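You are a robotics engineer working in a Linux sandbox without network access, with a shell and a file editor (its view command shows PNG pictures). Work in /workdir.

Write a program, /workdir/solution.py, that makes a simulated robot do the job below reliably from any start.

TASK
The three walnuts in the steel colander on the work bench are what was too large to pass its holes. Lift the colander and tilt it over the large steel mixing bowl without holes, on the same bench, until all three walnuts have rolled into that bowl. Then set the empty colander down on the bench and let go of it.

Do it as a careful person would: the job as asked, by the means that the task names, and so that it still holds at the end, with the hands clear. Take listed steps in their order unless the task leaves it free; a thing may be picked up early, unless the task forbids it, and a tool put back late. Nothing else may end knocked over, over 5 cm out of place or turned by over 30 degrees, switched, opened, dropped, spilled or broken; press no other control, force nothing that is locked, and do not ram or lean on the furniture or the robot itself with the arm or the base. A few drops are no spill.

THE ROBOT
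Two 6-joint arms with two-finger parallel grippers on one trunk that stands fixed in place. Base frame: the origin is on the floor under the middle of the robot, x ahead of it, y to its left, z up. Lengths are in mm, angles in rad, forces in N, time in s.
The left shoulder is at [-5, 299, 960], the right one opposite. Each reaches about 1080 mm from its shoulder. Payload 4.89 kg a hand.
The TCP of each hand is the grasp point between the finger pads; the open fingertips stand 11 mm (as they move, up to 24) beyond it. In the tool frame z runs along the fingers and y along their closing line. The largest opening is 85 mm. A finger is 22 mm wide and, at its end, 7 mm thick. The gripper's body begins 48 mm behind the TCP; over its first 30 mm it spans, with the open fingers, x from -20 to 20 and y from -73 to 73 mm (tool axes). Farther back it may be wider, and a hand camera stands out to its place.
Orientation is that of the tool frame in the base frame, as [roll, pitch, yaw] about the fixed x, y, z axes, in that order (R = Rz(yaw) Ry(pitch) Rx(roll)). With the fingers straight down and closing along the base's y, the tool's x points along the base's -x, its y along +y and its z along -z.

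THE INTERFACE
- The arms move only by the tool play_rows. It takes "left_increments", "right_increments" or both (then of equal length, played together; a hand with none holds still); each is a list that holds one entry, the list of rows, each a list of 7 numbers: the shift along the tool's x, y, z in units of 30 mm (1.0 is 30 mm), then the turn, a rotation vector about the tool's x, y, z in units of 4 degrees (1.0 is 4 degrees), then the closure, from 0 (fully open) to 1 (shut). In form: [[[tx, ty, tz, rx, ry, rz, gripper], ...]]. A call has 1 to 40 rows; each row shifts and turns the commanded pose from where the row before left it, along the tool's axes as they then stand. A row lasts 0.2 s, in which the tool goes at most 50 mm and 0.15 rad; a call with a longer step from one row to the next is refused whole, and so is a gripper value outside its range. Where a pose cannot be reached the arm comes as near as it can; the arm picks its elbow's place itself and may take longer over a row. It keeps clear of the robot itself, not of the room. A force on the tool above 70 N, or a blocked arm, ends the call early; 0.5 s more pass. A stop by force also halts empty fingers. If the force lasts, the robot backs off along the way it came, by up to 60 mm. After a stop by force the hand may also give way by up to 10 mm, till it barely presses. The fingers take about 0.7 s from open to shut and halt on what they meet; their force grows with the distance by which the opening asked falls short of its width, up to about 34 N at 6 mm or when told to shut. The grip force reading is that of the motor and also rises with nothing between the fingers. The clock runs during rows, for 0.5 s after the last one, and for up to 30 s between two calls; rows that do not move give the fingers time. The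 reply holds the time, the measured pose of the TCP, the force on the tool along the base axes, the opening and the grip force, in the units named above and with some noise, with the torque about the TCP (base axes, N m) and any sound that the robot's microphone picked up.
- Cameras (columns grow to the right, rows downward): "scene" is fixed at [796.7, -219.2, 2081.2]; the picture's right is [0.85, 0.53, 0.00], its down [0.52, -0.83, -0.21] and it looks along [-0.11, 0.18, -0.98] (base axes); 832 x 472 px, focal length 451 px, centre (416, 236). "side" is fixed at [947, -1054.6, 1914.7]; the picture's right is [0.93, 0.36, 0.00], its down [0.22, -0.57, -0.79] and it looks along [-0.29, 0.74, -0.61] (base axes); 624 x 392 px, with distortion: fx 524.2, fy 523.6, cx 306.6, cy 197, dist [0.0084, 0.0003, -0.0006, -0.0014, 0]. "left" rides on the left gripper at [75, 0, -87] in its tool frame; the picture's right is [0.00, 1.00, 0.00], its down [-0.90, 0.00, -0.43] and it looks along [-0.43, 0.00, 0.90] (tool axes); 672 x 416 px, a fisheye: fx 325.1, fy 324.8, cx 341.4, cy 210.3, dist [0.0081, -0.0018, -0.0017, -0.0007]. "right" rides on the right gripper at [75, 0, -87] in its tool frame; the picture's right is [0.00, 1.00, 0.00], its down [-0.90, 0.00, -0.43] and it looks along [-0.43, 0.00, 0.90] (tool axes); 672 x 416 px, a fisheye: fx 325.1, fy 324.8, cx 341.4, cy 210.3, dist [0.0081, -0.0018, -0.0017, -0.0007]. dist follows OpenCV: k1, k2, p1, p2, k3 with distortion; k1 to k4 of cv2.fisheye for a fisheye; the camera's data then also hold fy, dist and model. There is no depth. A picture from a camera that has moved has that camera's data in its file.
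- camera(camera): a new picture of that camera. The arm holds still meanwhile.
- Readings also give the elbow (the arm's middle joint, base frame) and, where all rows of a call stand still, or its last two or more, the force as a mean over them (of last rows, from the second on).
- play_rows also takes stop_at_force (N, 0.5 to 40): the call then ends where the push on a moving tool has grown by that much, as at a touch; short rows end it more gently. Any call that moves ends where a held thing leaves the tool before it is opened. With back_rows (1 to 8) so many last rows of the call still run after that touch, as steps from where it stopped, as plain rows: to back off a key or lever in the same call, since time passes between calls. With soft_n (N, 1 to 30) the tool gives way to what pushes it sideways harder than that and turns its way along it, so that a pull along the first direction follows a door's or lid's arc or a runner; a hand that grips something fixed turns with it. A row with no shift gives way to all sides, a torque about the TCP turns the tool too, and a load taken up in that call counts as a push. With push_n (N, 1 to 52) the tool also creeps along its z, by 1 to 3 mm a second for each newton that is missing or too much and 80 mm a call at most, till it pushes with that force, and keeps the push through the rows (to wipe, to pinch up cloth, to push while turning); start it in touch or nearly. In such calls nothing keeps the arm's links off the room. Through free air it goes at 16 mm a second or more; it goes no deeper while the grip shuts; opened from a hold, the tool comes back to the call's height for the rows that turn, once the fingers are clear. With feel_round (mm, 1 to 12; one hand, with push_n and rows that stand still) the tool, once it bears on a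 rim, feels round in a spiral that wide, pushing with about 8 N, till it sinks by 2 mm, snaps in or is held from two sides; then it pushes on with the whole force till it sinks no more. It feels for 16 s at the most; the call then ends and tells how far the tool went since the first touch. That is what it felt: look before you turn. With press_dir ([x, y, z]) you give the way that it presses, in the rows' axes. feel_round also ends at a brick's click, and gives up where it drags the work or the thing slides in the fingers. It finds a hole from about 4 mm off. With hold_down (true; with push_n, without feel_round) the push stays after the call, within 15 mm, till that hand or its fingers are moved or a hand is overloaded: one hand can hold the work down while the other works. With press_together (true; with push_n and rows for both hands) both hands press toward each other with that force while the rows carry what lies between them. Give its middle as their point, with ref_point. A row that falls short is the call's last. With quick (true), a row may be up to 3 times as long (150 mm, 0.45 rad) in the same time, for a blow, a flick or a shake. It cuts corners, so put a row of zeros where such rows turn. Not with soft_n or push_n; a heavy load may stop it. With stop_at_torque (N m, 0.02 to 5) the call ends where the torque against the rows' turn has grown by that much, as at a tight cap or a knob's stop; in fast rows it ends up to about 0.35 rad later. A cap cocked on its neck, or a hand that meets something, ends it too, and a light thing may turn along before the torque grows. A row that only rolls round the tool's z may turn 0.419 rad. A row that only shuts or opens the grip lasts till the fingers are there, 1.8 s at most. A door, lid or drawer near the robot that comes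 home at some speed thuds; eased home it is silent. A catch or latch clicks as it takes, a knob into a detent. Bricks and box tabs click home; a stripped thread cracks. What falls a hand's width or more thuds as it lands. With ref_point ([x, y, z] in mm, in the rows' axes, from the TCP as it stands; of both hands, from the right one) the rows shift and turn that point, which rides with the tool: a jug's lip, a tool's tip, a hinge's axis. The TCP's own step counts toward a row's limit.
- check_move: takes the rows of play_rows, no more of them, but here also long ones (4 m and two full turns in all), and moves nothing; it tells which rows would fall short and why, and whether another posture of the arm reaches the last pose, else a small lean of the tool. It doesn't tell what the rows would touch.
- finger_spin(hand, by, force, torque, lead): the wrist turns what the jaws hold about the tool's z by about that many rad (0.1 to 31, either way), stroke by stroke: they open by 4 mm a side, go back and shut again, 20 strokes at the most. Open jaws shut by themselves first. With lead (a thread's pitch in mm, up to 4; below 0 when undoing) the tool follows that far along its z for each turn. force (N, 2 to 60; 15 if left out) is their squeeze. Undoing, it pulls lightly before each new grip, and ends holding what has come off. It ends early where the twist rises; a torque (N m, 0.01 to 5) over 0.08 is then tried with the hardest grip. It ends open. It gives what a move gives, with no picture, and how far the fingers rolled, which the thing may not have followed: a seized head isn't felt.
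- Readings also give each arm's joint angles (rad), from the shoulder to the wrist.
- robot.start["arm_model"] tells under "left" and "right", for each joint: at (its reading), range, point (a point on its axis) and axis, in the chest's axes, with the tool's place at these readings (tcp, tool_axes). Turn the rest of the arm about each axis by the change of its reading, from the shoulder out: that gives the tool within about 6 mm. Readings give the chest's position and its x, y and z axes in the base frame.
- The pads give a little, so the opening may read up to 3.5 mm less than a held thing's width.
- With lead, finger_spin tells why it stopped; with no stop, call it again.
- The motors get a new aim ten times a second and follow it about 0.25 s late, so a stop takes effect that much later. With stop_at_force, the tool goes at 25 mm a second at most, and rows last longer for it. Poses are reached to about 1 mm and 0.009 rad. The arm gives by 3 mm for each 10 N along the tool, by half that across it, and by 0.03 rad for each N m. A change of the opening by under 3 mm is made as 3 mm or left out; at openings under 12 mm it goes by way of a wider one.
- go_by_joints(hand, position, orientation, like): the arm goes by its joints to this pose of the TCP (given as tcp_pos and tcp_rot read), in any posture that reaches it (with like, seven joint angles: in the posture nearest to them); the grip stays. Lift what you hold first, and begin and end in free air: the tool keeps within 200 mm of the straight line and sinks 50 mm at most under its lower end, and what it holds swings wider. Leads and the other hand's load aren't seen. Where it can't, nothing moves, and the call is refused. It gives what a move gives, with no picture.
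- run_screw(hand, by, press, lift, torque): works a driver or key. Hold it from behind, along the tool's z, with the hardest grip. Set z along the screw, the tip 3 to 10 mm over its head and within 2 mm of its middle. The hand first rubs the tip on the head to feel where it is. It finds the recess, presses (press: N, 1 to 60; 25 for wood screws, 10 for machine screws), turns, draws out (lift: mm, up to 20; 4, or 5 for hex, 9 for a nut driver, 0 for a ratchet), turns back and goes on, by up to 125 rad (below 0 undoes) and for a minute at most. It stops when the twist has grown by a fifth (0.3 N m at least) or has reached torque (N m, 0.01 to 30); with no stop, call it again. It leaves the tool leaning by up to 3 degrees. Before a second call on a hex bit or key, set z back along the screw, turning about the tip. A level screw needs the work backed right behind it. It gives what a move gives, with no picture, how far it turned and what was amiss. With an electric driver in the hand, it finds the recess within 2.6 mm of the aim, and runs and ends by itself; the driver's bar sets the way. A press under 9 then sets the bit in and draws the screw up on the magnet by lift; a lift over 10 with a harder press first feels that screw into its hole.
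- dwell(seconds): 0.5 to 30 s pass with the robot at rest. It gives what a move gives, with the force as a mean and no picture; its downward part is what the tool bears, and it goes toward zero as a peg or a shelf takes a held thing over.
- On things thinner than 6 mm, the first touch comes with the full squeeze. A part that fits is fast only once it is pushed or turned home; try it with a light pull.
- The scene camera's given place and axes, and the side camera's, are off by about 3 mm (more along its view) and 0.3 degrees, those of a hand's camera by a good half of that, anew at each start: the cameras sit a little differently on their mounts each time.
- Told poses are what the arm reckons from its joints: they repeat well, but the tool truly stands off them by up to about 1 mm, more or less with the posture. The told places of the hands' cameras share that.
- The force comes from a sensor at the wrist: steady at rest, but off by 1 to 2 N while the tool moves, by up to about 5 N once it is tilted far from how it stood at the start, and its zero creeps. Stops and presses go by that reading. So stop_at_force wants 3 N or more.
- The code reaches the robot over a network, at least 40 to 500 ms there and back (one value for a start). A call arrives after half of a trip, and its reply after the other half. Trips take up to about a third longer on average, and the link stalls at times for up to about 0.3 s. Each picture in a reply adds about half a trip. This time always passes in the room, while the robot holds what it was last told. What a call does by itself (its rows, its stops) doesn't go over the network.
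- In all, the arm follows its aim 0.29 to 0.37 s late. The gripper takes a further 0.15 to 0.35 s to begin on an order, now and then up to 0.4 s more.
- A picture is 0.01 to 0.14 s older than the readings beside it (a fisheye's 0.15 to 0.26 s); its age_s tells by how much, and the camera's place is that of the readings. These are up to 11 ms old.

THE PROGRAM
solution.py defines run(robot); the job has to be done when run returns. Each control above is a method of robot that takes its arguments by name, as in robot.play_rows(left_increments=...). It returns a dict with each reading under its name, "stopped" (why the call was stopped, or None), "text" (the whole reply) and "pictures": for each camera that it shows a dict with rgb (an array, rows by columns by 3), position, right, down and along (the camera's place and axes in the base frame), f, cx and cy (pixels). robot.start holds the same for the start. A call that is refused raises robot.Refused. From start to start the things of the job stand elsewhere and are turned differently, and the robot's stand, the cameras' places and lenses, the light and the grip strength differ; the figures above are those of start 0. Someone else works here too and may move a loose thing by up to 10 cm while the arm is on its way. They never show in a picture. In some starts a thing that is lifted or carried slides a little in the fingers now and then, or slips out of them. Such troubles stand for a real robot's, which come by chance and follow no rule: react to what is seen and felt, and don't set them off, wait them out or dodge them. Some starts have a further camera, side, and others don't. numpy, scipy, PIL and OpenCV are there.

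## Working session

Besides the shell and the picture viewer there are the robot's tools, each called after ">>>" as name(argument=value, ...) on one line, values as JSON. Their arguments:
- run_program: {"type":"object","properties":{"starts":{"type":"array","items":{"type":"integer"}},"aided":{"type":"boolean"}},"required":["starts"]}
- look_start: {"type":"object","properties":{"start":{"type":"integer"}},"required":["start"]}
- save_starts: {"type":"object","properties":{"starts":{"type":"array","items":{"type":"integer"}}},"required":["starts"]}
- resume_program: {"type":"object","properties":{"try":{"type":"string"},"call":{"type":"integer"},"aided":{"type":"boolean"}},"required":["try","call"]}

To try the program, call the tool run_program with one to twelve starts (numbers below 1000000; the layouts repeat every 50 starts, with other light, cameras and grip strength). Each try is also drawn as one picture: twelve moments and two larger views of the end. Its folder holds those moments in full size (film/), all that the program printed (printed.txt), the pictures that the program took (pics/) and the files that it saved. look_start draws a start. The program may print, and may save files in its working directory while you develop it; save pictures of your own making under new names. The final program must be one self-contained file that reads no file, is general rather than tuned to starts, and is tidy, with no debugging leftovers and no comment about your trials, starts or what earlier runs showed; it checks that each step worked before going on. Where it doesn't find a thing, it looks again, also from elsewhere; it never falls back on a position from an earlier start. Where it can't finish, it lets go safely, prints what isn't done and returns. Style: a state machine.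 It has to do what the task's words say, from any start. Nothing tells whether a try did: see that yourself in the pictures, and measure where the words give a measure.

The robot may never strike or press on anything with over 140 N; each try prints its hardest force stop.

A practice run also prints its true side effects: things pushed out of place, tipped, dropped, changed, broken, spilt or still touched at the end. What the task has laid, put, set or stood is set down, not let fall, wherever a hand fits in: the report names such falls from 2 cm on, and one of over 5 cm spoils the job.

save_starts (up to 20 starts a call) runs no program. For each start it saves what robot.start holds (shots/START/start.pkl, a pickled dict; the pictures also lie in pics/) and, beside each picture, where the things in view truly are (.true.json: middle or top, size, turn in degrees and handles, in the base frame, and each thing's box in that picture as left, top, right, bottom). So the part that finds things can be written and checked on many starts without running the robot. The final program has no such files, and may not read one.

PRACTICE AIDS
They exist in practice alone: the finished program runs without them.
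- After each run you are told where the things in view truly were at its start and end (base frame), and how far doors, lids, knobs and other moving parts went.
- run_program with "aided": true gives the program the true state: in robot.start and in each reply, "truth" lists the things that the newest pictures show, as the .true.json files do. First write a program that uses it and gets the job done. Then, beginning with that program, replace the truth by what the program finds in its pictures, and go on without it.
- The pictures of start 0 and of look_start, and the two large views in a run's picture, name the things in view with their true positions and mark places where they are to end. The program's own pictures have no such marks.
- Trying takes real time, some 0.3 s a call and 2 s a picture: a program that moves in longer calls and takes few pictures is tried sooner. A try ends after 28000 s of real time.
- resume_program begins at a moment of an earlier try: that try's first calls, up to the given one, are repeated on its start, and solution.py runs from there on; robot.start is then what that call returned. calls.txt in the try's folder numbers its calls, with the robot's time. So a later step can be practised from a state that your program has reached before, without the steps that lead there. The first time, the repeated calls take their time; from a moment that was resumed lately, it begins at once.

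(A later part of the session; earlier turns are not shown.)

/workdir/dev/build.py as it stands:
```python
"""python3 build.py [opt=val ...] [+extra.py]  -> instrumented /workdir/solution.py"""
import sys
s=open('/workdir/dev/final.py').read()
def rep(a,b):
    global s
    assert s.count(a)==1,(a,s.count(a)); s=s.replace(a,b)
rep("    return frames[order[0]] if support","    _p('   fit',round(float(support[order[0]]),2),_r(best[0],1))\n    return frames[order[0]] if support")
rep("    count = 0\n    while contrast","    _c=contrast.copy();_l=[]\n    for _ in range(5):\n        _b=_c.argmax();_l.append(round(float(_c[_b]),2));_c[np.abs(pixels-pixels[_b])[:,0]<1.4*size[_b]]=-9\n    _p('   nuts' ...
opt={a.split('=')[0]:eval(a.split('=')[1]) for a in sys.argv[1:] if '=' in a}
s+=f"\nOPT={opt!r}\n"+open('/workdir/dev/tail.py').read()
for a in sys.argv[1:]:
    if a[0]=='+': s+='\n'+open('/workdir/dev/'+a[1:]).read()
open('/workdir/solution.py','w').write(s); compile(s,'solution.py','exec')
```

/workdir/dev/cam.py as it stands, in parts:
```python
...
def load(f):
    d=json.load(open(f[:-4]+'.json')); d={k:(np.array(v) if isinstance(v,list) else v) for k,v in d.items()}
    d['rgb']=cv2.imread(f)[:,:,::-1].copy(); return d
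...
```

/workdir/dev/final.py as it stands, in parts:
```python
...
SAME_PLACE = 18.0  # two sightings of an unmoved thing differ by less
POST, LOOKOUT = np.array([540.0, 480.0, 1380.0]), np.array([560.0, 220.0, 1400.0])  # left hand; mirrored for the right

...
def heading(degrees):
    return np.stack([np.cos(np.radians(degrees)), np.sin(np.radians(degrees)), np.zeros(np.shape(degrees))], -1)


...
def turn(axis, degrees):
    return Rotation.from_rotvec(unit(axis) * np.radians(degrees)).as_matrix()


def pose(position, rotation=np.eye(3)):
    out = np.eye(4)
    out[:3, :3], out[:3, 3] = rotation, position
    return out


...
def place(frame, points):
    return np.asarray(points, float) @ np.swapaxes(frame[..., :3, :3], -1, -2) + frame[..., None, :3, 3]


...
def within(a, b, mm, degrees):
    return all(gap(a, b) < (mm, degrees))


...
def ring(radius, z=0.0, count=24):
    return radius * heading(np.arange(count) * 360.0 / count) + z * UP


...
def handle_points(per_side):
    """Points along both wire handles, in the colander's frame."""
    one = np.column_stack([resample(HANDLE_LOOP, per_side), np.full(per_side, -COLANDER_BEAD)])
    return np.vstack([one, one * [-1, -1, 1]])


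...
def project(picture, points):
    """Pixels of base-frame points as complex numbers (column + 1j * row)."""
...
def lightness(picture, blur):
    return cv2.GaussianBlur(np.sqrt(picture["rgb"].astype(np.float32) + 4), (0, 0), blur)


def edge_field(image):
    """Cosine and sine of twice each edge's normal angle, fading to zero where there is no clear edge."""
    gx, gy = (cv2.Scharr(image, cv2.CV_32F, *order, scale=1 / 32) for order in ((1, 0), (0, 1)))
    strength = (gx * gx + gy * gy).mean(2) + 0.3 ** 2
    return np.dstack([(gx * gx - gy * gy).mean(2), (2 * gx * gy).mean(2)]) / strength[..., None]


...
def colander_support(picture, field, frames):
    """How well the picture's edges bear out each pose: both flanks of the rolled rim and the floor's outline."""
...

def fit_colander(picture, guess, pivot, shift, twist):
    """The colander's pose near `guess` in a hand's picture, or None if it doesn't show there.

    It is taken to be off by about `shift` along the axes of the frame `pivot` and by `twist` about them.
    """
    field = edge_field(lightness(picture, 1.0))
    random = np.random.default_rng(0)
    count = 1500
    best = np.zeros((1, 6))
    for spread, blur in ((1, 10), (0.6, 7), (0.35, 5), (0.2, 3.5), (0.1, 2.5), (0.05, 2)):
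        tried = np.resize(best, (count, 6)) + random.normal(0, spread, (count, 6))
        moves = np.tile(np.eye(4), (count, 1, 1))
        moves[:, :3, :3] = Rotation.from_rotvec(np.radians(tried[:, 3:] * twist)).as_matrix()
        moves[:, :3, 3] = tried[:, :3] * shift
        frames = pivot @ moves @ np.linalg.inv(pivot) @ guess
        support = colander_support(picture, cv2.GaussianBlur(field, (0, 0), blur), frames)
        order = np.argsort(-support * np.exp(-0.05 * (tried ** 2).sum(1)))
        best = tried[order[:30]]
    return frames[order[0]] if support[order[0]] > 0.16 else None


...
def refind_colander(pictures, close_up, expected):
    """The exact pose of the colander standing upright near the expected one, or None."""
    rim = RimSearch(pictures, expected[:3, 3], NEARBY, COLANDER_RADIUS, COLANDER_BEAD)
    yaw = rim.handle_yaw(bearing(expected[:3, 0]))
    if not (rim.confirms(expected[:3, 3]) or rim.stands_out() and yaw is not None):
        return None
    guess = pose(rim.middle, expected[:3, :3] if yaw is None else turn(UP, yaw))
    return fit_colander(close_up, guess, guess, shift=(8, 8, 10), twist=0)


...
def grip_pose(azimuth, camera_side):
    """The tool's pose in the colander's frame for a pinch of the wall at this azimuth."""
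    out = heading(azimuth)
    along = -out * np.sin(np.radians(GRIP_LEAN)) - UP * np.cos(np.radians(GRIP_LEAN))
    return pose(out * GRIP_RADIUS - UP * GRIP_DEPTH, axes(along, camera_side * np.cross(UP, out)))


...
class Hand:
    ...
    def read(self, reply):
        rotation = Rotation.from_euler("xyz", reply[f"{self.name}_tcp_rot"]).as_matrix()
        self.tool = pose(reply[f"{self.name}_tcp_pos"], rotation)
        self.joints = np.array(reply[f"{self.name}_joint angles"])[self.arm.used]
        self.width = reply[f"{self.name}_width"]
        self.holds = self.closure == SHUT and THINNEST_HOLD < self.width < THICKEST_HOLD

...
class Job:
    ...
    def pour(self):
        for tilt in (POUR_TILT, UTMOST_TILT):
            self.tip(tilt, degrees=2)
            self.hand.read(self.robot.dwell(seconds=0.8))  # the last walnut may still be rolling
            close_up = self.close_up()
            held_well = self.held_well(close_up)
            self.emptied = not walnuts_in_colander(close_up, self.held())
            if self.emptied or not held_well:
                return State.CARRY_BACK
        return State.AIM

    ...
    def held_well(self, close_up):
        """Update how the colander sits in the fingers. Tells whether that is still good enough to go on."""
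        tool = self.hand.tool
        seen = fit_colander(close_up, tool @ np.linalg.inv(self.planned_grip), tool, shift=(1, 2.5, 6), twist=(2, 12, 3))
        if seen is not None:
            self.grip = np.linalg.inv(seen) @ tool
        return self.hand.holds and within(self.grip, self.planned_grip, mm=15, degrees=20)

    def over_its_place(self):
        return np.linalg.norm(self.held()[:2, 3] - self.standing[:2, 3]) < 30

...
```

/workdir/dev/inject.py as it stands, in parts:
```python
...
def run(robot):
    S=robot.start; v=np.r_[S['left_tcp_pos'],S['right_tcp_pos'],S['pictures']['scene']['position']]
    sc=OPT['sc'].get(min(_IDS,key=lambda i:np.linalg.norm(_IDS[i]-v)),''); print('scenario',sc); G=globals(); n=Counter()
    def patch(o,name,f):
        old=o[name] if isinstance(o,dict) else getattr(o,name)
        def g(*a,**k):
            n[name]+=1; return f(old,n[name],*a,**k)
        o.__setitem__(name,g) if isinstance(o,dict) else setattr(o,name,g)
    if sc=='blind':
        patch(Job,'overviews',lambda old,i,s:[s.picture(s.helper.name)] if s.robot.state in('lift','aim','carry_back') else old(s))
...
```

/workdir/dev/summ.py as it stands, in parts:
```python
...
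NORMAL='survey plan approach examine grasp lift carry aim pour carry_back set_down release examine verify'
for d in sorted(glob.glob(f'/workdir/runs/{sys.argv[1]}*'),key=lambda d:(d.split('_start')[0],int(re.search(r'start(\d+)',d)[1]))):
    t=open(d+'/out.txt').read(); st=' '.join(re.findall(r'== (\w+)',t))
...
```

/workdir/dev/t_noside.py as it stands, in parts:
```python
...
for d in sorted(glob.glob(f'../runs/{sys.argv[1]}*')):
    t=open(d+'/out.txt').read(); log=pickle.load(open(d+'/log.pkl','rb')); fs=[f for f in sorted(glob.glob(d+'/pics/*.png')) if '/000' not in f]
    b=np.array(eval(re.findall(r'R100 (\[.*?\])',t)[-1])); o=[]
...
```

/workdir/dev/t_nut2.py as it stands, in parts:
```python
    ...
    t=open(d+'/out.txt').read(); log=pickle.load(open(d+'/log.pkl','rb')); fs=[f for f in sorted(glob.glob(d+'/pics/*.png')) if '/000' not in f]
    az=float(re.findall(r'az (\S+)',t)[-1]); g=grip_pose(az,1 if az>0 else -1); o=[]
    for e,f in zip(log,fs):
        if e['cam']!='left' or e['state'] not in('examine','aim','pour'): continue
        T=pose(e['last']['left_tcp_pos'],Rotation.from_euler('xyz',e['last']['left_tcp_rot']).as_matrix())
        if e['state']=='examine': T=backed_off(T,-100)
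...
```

```bash
cd /workdir; for s in 017_start56 017_start86 017_start88 018_start533; do echo $s; grep -E "==|fit|held" runs/$s/out.txt | cut -c1-120 | paste -sd' ' | sed 's/==/\n==/g' | grep fit; done
```

```text
017_start56
== examine t=9.2    fit 0.58 [-0.1, 0.1, 0.1, -0.0, -0.0, -0.0] 
== grasp t=9.2    fit 0.32 [-0.0, 0.2, -0.2, 0.2, 0.0, 0.1]    held True [0.0, -0.5, 1.2] [-0.4, -0.2, -0.4] w 4.4 
== lift t=16.8    fit 0.24 [-0.3, 0.4, 0.2, 0.1, -0.1, -0.1]    held True [0.3, -1.1, -1.0] [-0.1, 0.7, 0.4] w 4.4 
== aim t=27.9    fit 0.24 [0.3, 0.2, 0.3, 0.4, 0.2, 0.2]    held True [-0.3, -0.4, -1.7] [-0.8, -2.1, -0.5] w 4.4    fit 0.27 [0.1, -0.1, 0.0, 0.2, 0.1, 0.3]    held True [-0.1, 0.2, -0.3] [-0.4, -1.8, -0.8] w 3.9 
== pour t=32.5    fit 0.21 [0.4, 0.2, -0.0, 0.6, 0.6, 0.3]    held True [-0.4, -0.4, -0.0] [-1.2, -7.6, -0.9] w 3.9 
== carry_back t=39.5    fit 0.14 [0.2, 0.3, 0.2, 0.2, 0.7, 0.3]    held True [-0.4, -0.4, -0.0] [-1.2, -7.6, -0.9] w 4.4 
== examine t=65.2    fit 0.59 [-0.1, 0.1, -0.0, -0.0, 0.0, -0.0] 
017_start86
== examine t=10.9    fit 0.53 [-0.1, -0.0, -0.1, -0.0, 0.0, -0.0] 
== grasp t=10.9    fit 0.32 [-0.2, 0.3, 0.1, 0.6, -0.1, 0.1]    held True [0.2, -0.8, -0.4] [-1.1, 1.0, -0.3] w 4.0 
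== lift t=20.9    fit 0.3 [-0.1, 0.6, -0.1, -0.2, -0.1, -0.1]    held True [0.1, -1.6, 0.4] [0.4, 0.8, 0.2] w 4.0 
== aim t=32.5    fit 0.24 [0.1, 0.5, 0.2, 0.2, 0.2, 0.0]    held True [-0.1, -1.2, -1.3] [-0.5, -2.8, -0.1] w 4.0    fit 0.26 [-0.2, 0.4, 0.5, 0.3, 0.2, 0.1]    held True [0.4, -1.0, -2.7] [-0.6, -2.9, -0.4] w 4.0 
== pour t=38.8    fit 0.18 [0.3, 0.5, 0.5, 0.6, 0.7, 0.2]    held True [0.1, -1.2, -2.9] [-1.1, -8.5, -0.5] w 4.0 
== carry_back t=47.9    fit 0.15 [0.2, 0.5, 0.7, 0.4, 1.3, 0.3]    held True [0.1, -1.2, -2.9] [-1.1, -8.5, -0.5] w 4.4 
== examine t=75.7    fit 0.56 [-0.1, 0.0, -0.0, -0.0, -0.0, -0.1] 
017_start88
== examine t=9.8    fit 0.51 [0.0, 0.1, 0.1, 0.0, 0.1, 0.0] 
== grasp t=9.8    fit 0.3 [0.1, 0.1, 0.0, 0.5, -0.0, 0.0]    held True [-0.1, -0.3, -0.0] [-1.0, 0.1, -0.1] w 4.5 
== lift t=18.4    fit 0.27 [0.0, 0.3, -0.1, -0.1, -0.1, -0.0]    held True [0.0, -0.6, 0.3] [0.1, 0.7, 0.1] w 4.5 
== aim t=29.6    fit 0.24 [-0.2, 0.2, 0.0, 0.4, 0.4, 0.5]    held True [0.2, -0.6, -0.1] [-0.8, -5.3, -1.6] w 4.5    fit 0.26 [0.0, 0.1, 0.2, 0.4, 0.3, 0.5]    held True [0.1, -0.4, -1.4] [-0.7, -4.0, -1.4] w 4.0 
== pour t=34.7    fit 0.22 [0.0, 0.0, 0.4, 0.5, 0.7, 0.5]    held True [0.3, -0.1, -2.4] [-1.1, -9.0, -1.5] w 4.0 
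== carry_back t=42.3    fit 0.19 [0.2, 0.2, 0.3, 0.5, 0.8, 0.4]    held True [0.2, -0.6, -2.0] [-1.1, -9.8, -1.3] w 4.5 
== examine t=68.7    fit 0.55 [-0.2, 0.2, 0.0, -0.0, -0.0, -0.0] 
018_start533
== examine t=9.0    fit 0.58 [0.1, -0.1, -0.4, 0.0, 0.0, 0.0] 
== grasp t=9.0    fit 0.36 [-0.2, 0.3, 0.2, 0.1, -0.1, 0.3]    held True [0.1, -0.8, -1.4] [-0.2, 0.8, -0.9] w 4.2 
== lift t=16.9    fit 0.26 [0.2, -0.1, 0.9, 0.4, -0.1, 0.2]    held True [-0.3, 0.3, -5.6] [-0.9, 0.9, -0.7] w 4.6 
== aim t=28.0    fit 0.24 [0.0, 1.1, 0.7, 0.2, 0.3, 0.6]    held True [0.2, -2.8, -3.9] [-0.4, -3.9, -1.8] w 4.2    fit 0.22 [0.1, 1.1, 0.6, 0.2, 0.3, 0.6]    held True [0.1, -2.9, -3.7] [-0.3, -4.1, -1.8] w 4.2 
== pour t=32.1    fit 0.21 [0.3, 1.1, 0.5, 0.4, 0.7, 0.6]    held True [0.0, -2.8, -3.0] [-0.9, -8.3, -1.8] w 4.2 
== carry_back t=39.2    fit 0.19 [0.1, 1.1, 0.5, 0.1, 0.6, 0.8]    held True [0.1, -2.9, -2.8] [-0.3, -7.7, -2.4] w 4.2 
== examine t=64.3    fit 0.59 [0.1, -0.0, -0.1, 0.0, 0.0, 0.0] 
```

```bash
cd /workdir/dev; cat > t_slide.py <<'E'
import sys,glob,re,pickle,numpy as np,cv2
import final as F
from cam import load
from scipy.spatial.transform import Rotation
tiles=[]
for run in sys.argv[1:]:
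    d='/workdir/runs/'+run
    t=open(d+'/out.txt').read(); az=float(re.search(r'az (\S+)',t)[1])
    log=pickle.load(open(d+'/log.pkl','rb'))
    files=[f for f in sorted(glob.glob(d+'/pics/*.png')) if '/000_' not in f]
    for e,f in zip(log,files):
        if e['cam']=='left' and e['state'] in('pour','carry_back'):
            pic=load(f); L=e['last']
            tool=F.pose(L['left_tcp_pos'],Rotation.from_euler('xyz',L['left_tcp_rot']).as_matrix())
            best=None
            field=cv2.GaussianBlur(F.edge_field(F.lightness(pic,1.0)),(0,0),2)
            import inspect
            src=inspect.getsource(F.fit_colander).replace('> 0.16','> -1'); ns=dict(vars(F)); exec(src,ns)
            for side in (1,-1):
                g=F.grip_pose(az,side)
                s=ns['fit_colander'](pic,tool@np.linalg.inv(g),tool,(1,2.5,6),(2,12,3))
                sc=F.colander_support(pic,field,s[None])[0]
                if best is None or sc>best[0]: best=(sc,s,g)
            sc,s,g=best
            s2=ns['fit_colander'](pic,s,tool,(4,4,6),(4,8,5)); sc2=F.colander_support(pic,field,s2[None])[0]
            im=np.ascontiguousarray(pic['rgb'][:,:,::-1])
            for fr,c in((s,(0,0,255)),(s2,(0,255,0))):
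                D=np.linalg.inv(g)@np.linalg.inv(fr)@tool
                print(run,e['state'],round(F.colander_support(pic,field,fr[None])[0],2),np.round(D[:3,3],1),np.round(np.degrees(Rotation.from_matrix(D[:3,:3]).as_rotvec()),1))
                for P in(F.ring(115,-3,120),F.ring(58,-105,40),F.handle_points(12)):
                    for p in F.project(pic,F.place(fr,P)): cv2.circle(im,(int(p.real),int(p.imag)),1,c,-1)
            tiles.append(im)
cv2.imwrite('/workdir/pics/slide.png',np.vstack([np.hstack(tiles[i:i+2]) for i in range(0,len(tiles),2)]))
E
python3 t_slide.py 018_start163 017_start86 017_start56
```

```text
018_start163 pour 0.18 [-0.2 -0.  -0.1] [-1.  -9.5 -1.5]
018_start163 pour 0.19 [-1.7 -0.  -0.7] [-1.1 -9.5 -0.8]
018_start163 carry_back 0.15 [-0.1 -0.1 -0.8] [ -0.3 -12.4  -1.7]
018_start163 carry_back 0.15 [ 0.2  0.2 -1.1] [ -0.7 -12.2  -1.7]
017_start86 pour 0.18 [ 0.1 -1.2 -2.9] [-1.1 -8.5 -0.5]
017_start86 pour 0.18 [-0.2 -1.5 -3.3] [-1.3 -8.8 -0.1]
017_start86 carry_back 0.15 [ 1.  -1.4 -4.3] [ -0.8 -15.6  -1. ]
017_start86 carry_back 0.15 [ 2.8 -1.3 -5.8] [ -1.1 -15.7  -1.4]
017_start56 pour 0.21 [-0.4 -0.4 -0. ] [-1.2 -7.6 -0.9]
017_start56 pour 0.21 [-0.8 -0.4  0.2] [-1.4 -7.7 -0.8]
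017_start56 carry_back 0.14 [ 0.  -0.7 -1.3] [-0.4 -8.8 -0.8]
017_start56 carry_back 0.14 [ 0.4 -1.  -1.1] [-0.7 -9.  -1.3]
```

View /workdir/pics/slide.png

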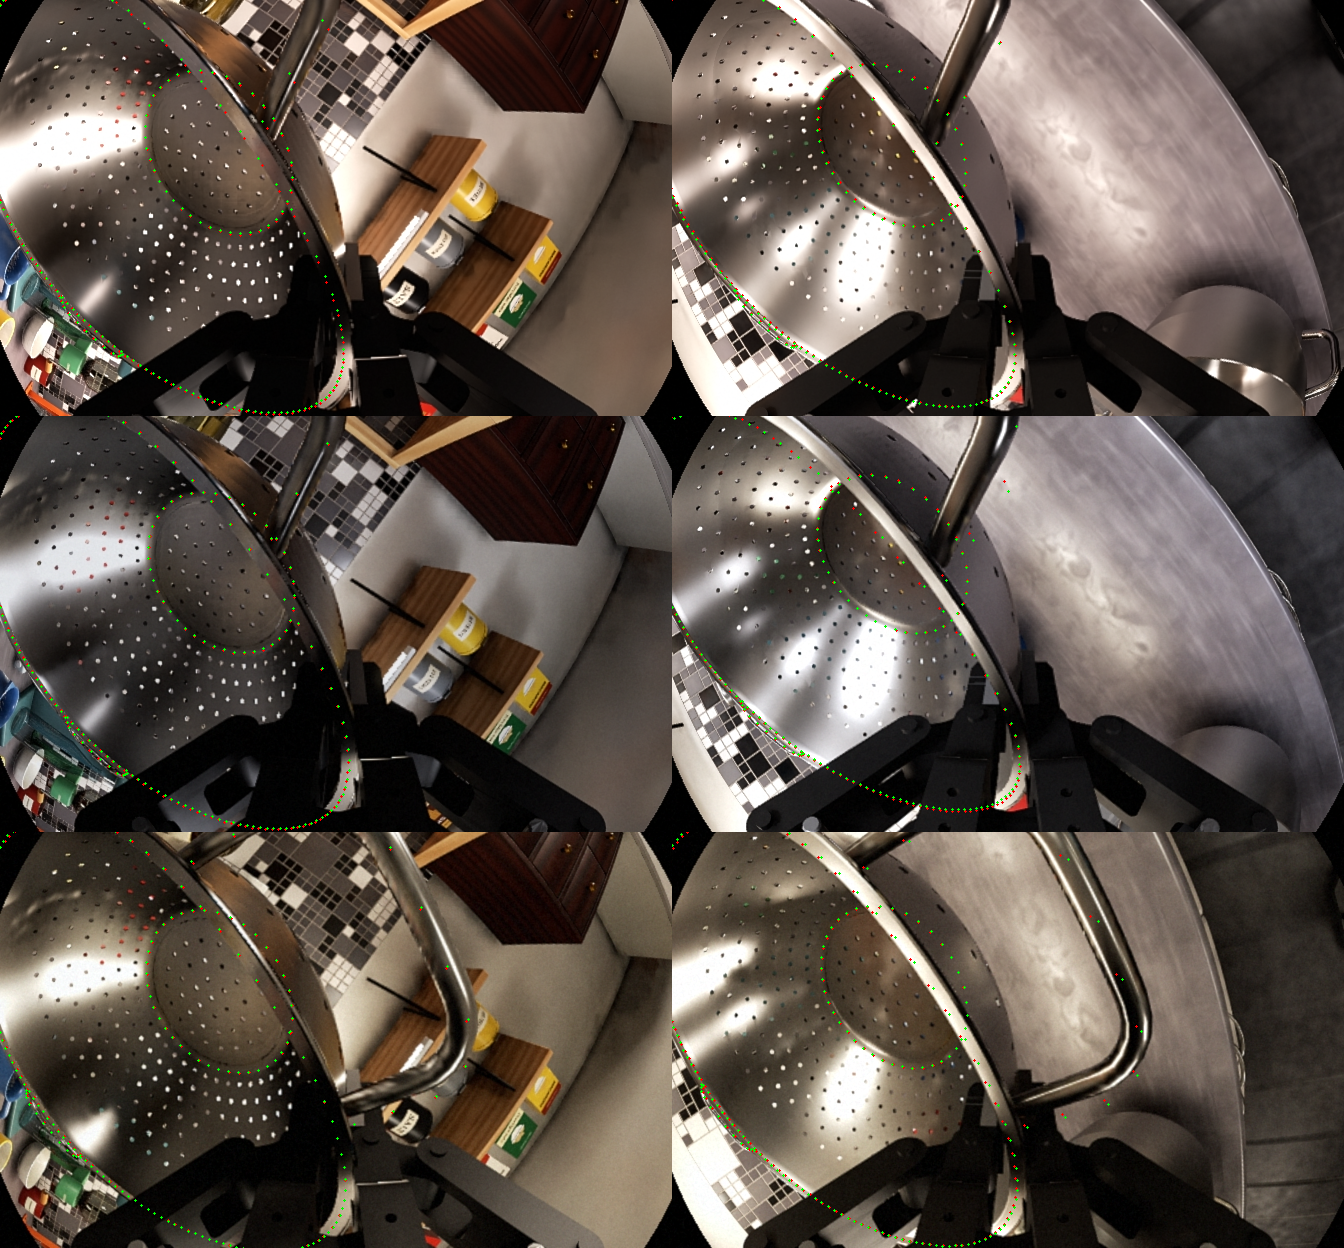

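```bash
cd /workdir/dev; cat > t_null.py <<'E'
import sys,glob,re,pickle,numpy as np,cv2,inspect
import final as F
from cam import load
from scipy.spatial.transform import Rotation
from multiprocessing import Pool
src=re.sub(r'> 0\.1\d else','> -1 else',inspect.getsource(F.fit_colander)); ns=dict(vars(F)); exec(src,ns); fit=ns['fit_colander']
def one(d):
    cv2.setNumThreads(1)
    t=open(d+'/out.txt').read(); az=float(re.search(r'az (\S+)',t)[1])
    st=re.findall(r'standing (\[.*?\]) yaw (\S+)',t)[1]; S=F.pose(eval(st[0]),F.turn(F.UP,float(st[1])))
    log=pickle.load(open(d+'/log.pkl','rb'))
    files=[f for f in sorted(glob.glob(d+'/pics/*.png')) if '/000_' not in f]
    out=[]; first=True
    for e,f in zip(log,files):
        if e['cam']!='left' or e['state']=='survey': continue
        pic=load(f); L=e['last']
        tool=F.pose(L['left_tcp_pos'],Rotation.from_euler('xyz',L['left_tcp_rot']).as_matrix())
        field=cv2.GaussianBlur(F.edge_field(F.lightness(pic,1.0)),(0,0),2)
        sc=lambda s:F.colander_support(pic,field,s[None])[0]
        r=[sc(fit(pic,tool@np.linalg.inv(F.grip_pose(az,side)),tool,(1,2.5,6),(2,12,3))) for side in(1,-1)]
        if e['state'] in('examine','verify'): out+= [('not held',x) for x in r]
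        else:
            out+=[('held',max(r)),('mirrored',min(r))]
            if e['state'] in('pour','carry_back'):
                g=F.grip_pose(az,(1,-1)[int(np.argmax(r))])
                for a in(70,-70): out.append(('far turned',sc(fit(pic,tool@F.pose((0,0,0),F.turn((0,1,0),a))@np.linalg.inv(g),tool,(1,2.5,6),(2,12,3)))))
        if e['state']=='examine' and first:
            first=False
            out.append(('standing',sc(fit(pic,S,S,(8,8,10),0))))
            for h in(0,120,240):
                G=F.pose(80*F.heading(h))@S; out.append(('standing 80 off',sc(fit(pic,G,G,(8,8,10),0))))
    return out
with Pool(4) as p: R=sum(p.map(one,sorted(glob.glob('/workdir/runs/01[78]_*'))),[])
for k in sorted({k for k,_ in R}):
    v=np.array([x for kk,x in R if kk==k]); print(k,len(v),np.round(np.quantile(v,[0,.05,.5,.95,1]),3))
E
nproc; OMP_NUM_THREADS=1 timeout 550 python3 t_null.py
```

```text
2
far turned 96 [0.057 0.065 0.085 0.116 0.14 ]
held 144 [0.14  0.199 0.263 0.333 0.363]
mirrored 144 [0.028 0.038 0.065 0.106 0.122]
not held 148 [0.032 0.042 0.065 0.141 0.157]
standing 24 [0.515 0.52  0.54  0.578 0.583]
standing 80 off 72 [0.049 0.071 0.111 0.165 0.174]
```

```bash
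cd /workdir; for d in runs/01[1-8]_*; do [ -f $d/out.txt ] && python3 - $d <<'E'
import sys,re
t=open(sys.argv[1]+'/out.txt').read()
st=None;L=t.split('\n');o=[]
for i,l in enumerate(L):
    m=re.match(r'== (\w+)',l)
    if m: st=m[1]
    m=re.match(r'\s+fit (\S+)',l)
    if m:
        v=float(m[1])
        if (st=='examine' and v<0.45) or (st!='examine' and v<0.19): o.append((st,v,L[i+1].strip()[:70]))
if o: print(sys.argv[1],o)
E
done
```

```text
runs/014_start2 [('pour', 0.18, 'held True [0.2, 1.2, -1.0] [-0.9, -7.2, -1.3] w 3.9'), ('carry_back', 0.17, 'held True [0.5, 0.9, -4.1] [-1.3, -7.6, 1.1] w 4.4')]
runs/014_start37 [('aim', 0.18, 'held True [-0.2, 2.2, -1.8] [0.2, -1.8, 0.8] w 4.4')]
runs/015_start17 [('pour', 0.16, 'held True [0.1, -0.1, -3.1] [0.5, -1.4, 2.3] w 3.9')]
runs/015_start20 [('pour', 0.16, 'held True [-0.4, 0.8, 3.1] [-0.3, -8.0, 1.6] w 4.5'), ('carry_back', 0.15, 'held True [-0.4, 0.8, 3.1] [-0.3, -8.0, 1.6] w 4.5')]
runs/016_start17 [('pour', 0.18, 'held True [-0.1, -0.1, -4.5] [0.6, 1.6, 1.1] w 4.5')]
runs/016_start26 [('carry_back', 0.17, 'held True [0.5, -0.4, -4.8] [-0.0, -6.8, 1.7] w 4.4')]
runs/017_start56 [('carry_back', 0.14, 'held True [-0.4, -0.4, -0.0] [-1.2, -7.6, -0.9] w 4.4')]
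runs/017_start86 [('pour', 0.18, 'held True [0.1, -1.2, -2.9] [-1.1, -8.5, -0.5] w 4.0'), ('carry_back', 0.15, 'held True [0.1, -1.2, -2.9] [-1.1, -8.5, -0.5] w 4.4')]
runs/018_start163 [('pour', 0.18, 'held True [-0.2, -0.0, -0.1] [-1.0, -9.5, -1.5] w 4.5'), ('carry_back', 0.15, 'held True [-0.2, -0.0, -0.1] [-1.0, -9.5, -1.5] w 4.5')]
```

```bash
cd /workdir/dev; cp final.py final_v1.py; python3 - <<'E'
s=open('final.py').read()
def rep(a,b):
    global s
    assert s.count(a)==1,a; s=s.replace(a,b)
rep("def fit_colander(picture, guess, pivot, shift, twist):","def fit_colander(picture, guess, pivot, shift, twist, least_support):")
rep("if support[order[0]] > 0.16 else None","if support[order[0]] > least_support else None")
rep("shift=(8, 8, 10), twist=0)","shift=(8, 8, 10), twist=0, least_support=0.25)")
rep('''        seen = fit_colander(close_up, tool @ np.linalg.inv(self.planned_grip), tool, shift=(1, 2.5, 6), twist=(2, 12, 3))
        if seen is not None:
            self.grip = np.linalg.inv(seen) @ tool
        return self.hand.holds and within(self.grip, self.planned_grip, mm=15, degrees=20)
''','''        seen = fit_colander(close_up, tool @ np.linalg.inv(self.planned_grip), tool,
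                            shift=(1, 2.5, 6), twist=(2, 12, 3), least_support=0.11)
        if seen is None or not self.hand.holds:
            return False
        self.grip = np.linalg.inv(seen) @ tool
        return within(self.grip, self.planned_grip, mm=15, degrees=20)
''')
open('final.py','w').write(s)
E
awk '{ if (length($0)>120) print NR": "length($0)": "$0 }' final.py; python3 build.py; cat inject.py | head -80; cat ids.py | head
```

```text
794: 122:         """Shift the colander's place along the line from the bowl, as near to this distance from it as the arm allows."""
_run0=run
def run(robot):
    S=robot.start; v=np.r_[S['left_tcp_pos'],S['right_tcp_pos'],S['pictures']['scene']['position']]
    sc=OPT['sc'].get(min(_IDS,key=lambda i:np.linalg.norm(_IDS[i]-v)),''); print('scenario',sc); G=globals(); n=Counter()
    def patch(o,name,f):
        old=o[name] if isinstance(o,dict) else getattr(o,name)
        def g(*a,**k):
            n[name]+=1; return f(old,n[name],*a,**k)
        o.__setitem__(name,g) if isinstance(o,dict) else setattr(o,name,g)
    if sc=='blind':
        patch(Job,'overviews',lambda old,i,s:[s.picture(s.helper.name)] if s.robot.state in('lift','aim','carry_back') else old(s))
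    if sc=='lose':
        def f(old,i,s,poses,**k):
            if i==1:
                s.hand.move([pose(10*UP)@s.hand.tool],mm=10); s.hand.set_closure(.6); s.hand.move([backed_off(s.hand.tool,60)]); s.hand.set_closure(SHUT)
            return old(s,poses,**k)
        patch(Job,'bring',f)
    if sc=='fetch':
        patch(G,'plan_grips',lambda old,i,h,st,b:[] if h.name=='left' and np.linalg.norm(st[:3,3]-b)>310 else old(h,st,b))
        patch(G,'plan_pour',lambda old,i,a,*r:None if a.side<0 else old(a,*r))
    if sc=='fetchfar':
        patch(G,'plan_grips',lambda old,i,h,st,b:[] if h.name=='left' and st[1,3]<-230 else old(h,st,b))
    if sc=='right':
        patch(G,'plan_grips',lambda old,i,h,st,b:[] if h.name=='left' else old(h,st,b))
    if sc=='leftother':
        patch(G,'plan_grips',lambda old,i,h,st,b:[g for g in old(h,st,b) if g[1][1,3]<0 and h.name=='left'])
    if sc=='othergrip':
        patch(G,'plan_grips',lambda old,i,h,st,b:[g for g in old(h,st,b) if g[1][1,3]<0])
    if sc=='miss':
        patch(G,'find_vessels',lambda old,i,p:(old(p),None)[i<3])
        patch(G,'refind_colander',lambda old,i,*a:pose(28*heading(130)*(i<=2))@old(*a))
    if sc=='stuck':
        patch(G,'walnuts_in_colander',lambda old,i,*a:old(*a)+(i<3))
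        patch(G,'refind_bowl',lambda old,i,*a:old(*a)+[0,40*(i==4),0])
    if sc=='giveup':
        patch(Job,'pour',lambda old,i,s:s.cannot('test'))
    if sc=='refuse':
        def f(old,i,s,*a,**k):
            if i==3: raise robot.Refused('test')
            return old(s,*a,**k)
        patch(Job,'tip',f)
    _run0(robot)
_IDS={0: [375.2, 97.5, 1321.3, 325.7, -210.9, 1321.6, 797.0, -219.0, 2081.0], 1: [363.7, 134.4, 1358.8, 359.3, -146.1, 1320.9, 822.0, 106.0, 2035.0], 2: [343.0, 182.7, 1321.6, 349.9, -167.2, 1320.8, 793.0, 201.0, 2009.0], 3: [344.5, 178.7, 1352.0, 345.5, -176.4, 1379.0, 695.0, 36.0, 2059.0], 4: [369.0, 120.3, 1363.9, 360.9, -142.8, 1376.4, 841.0, 128.0, 2082.0], 5: [355.6, 154.8, 1320.9, 339.9, -186.5, 1346.7, 743.0, -313.0, 2032.0], 6: [358.5, 149.3, 1349.6, 348.9, -169.0, 1320.9, 815.0, 100.0, 2050.0], 7: [365.0, 132.4, 1347.7, 336.9, -192.8, 1320.8, 754.0, -66.0, 2079.0], 8: [351.6, 163.0, 1321.2, 358.6, -149.6, 1321.6, 594.0, -114.0, 2107.0], 9: [363.3, 136.3, 1321.1, 353.0, -160.4, 1321.0, 647.0, 343.0, 2032.0], 10: [348.1, 171.4, 1321.3, 342.0, -184.6, 1320.6, 804.0, -155.0, 2084.0], 11: [364.7, 132.4, 1321.2, 363.6, -135.4, 1371.7, 704.0, 169.0, 2044.0], 12: [379.0, 82.6, 1321.2, 353.7, -159.8, 1357.3, 523.0, -25.0, 2070.0], 13: [379.1, 81.2, 1355.1, 327.3, -207.8, 1353.1, 606.0, -371.0, 2030.0], 14: [341.3, 184.8, 1380.5, 352.5, -161.9, 1355.2, 739.0, -10.0, 2080.0], 15: [376.2, 93.7, 1367.9, 342.4, -181.6, 1349.1, 766.0, -67.0, 2066.0], 16: [367.4, 124.9, 1321.1, 328.5, -206.0, 1380.3, 713.0, -47.0, 2077.0], 17: [352.9, 161.1, 1320.9, 353.2, -159.9, 1321.0, 776.0, 2.0, 2030.0], 18: [335.1, 196.3, 1321.3, 361.9, -139.2, 1367.7, 913.0, 102.0, 2065.0], 19: [376.3, 94.9, 1321.1, 332.2, -199.9, 1321.4, 716.0, -26.0, 2067.0], 20: [363.4, 136.1, 1320.6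, 367.1, -126.5, 1320.5, 810.0, 131.0, 2036.0], 21: [371.4, 114.5, 1355.5, 341.6, -184.1, 1321.0, 684.0, -30.0, 2092.0], 22: [344.8, 178.2, 1377.0, 367.5, -125.3, 1321.2, 728.0, 362.0, 2068.0], 23: [364.3, 133.0, 1375.3, 352.6, -162.1, 1350.1, 926.0, -128.0, 2013.0], 24: [368.2, 123.3, 1321.1, 321.1, -217.4, 1374.3, 582.0, -393.0, 2037.0], 25: [372.1, 110.7, 1321.1, 326.6, -209.5, 1320.8, 962.0, -156.0, 2011.0], 26: [349.5, 168.0, 1321.3, 357.0, -151.4, 1320.8, 499.0, 236.0, 2091.0], 27: [341.8, 183.7, 1321.1, 374.9, -100.1, 1374.0, 714.0, -279.0, 2005.0], 28: [352.0, 163.7, 1321.0, 355.1, -156.5, 1321.6, 619.0, 245.0, 2050.0], 29: [350.8, 167.0, 1321.7, 376.0, -96.5, 1321.0, 626.0, -283.0, 2032.0], 30: [345.5, 176.8, 1344.8, 355.8, -155.4, 1320.6, 679.0, -74.0, 2094.0], 31: [366.7, 126.9, 1373.0, 363.4, -138.3, 1321.6, 807.0, 20.0, 2063.0], 32: [342.3, 182.9, 1320.9, 362.2, -137.4, 1320.9, 663.0, 7.0, 2113.0], 33: [358.6, 148.0, 1374.2, 337.7, -191.2, 1320.9, 448.0, -325.0, 2017.0], 34: [364.3, 134.9, 1321.2, 363.5, -135.4, 1379.0, 781.0, 275.0, 2035.0], 35: [377.7, 89.4, 1350.8, 343.6, -179.8, 1321.4, 654.0, -324.0, 2040.0], 36: [369.1, 118.3, 1321.3, 366.4, -128.0, 1320.8, 840.0, 135.0, 2066.0], 37: [383.1, 59.9, 1352.5, 335.6, -195.1, 1320.4, 829.0, -241.0, 2047.0], 38: [364.6, 134.4, 1320.9, 353.0, -162.0, 1321.1, 588.0, 148.0, 2054.0], 39: [369.0, 120.2, 1340.4, 352.1, -163.0, 1342.0, 788.0, -20.0, 2024.0]}
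```

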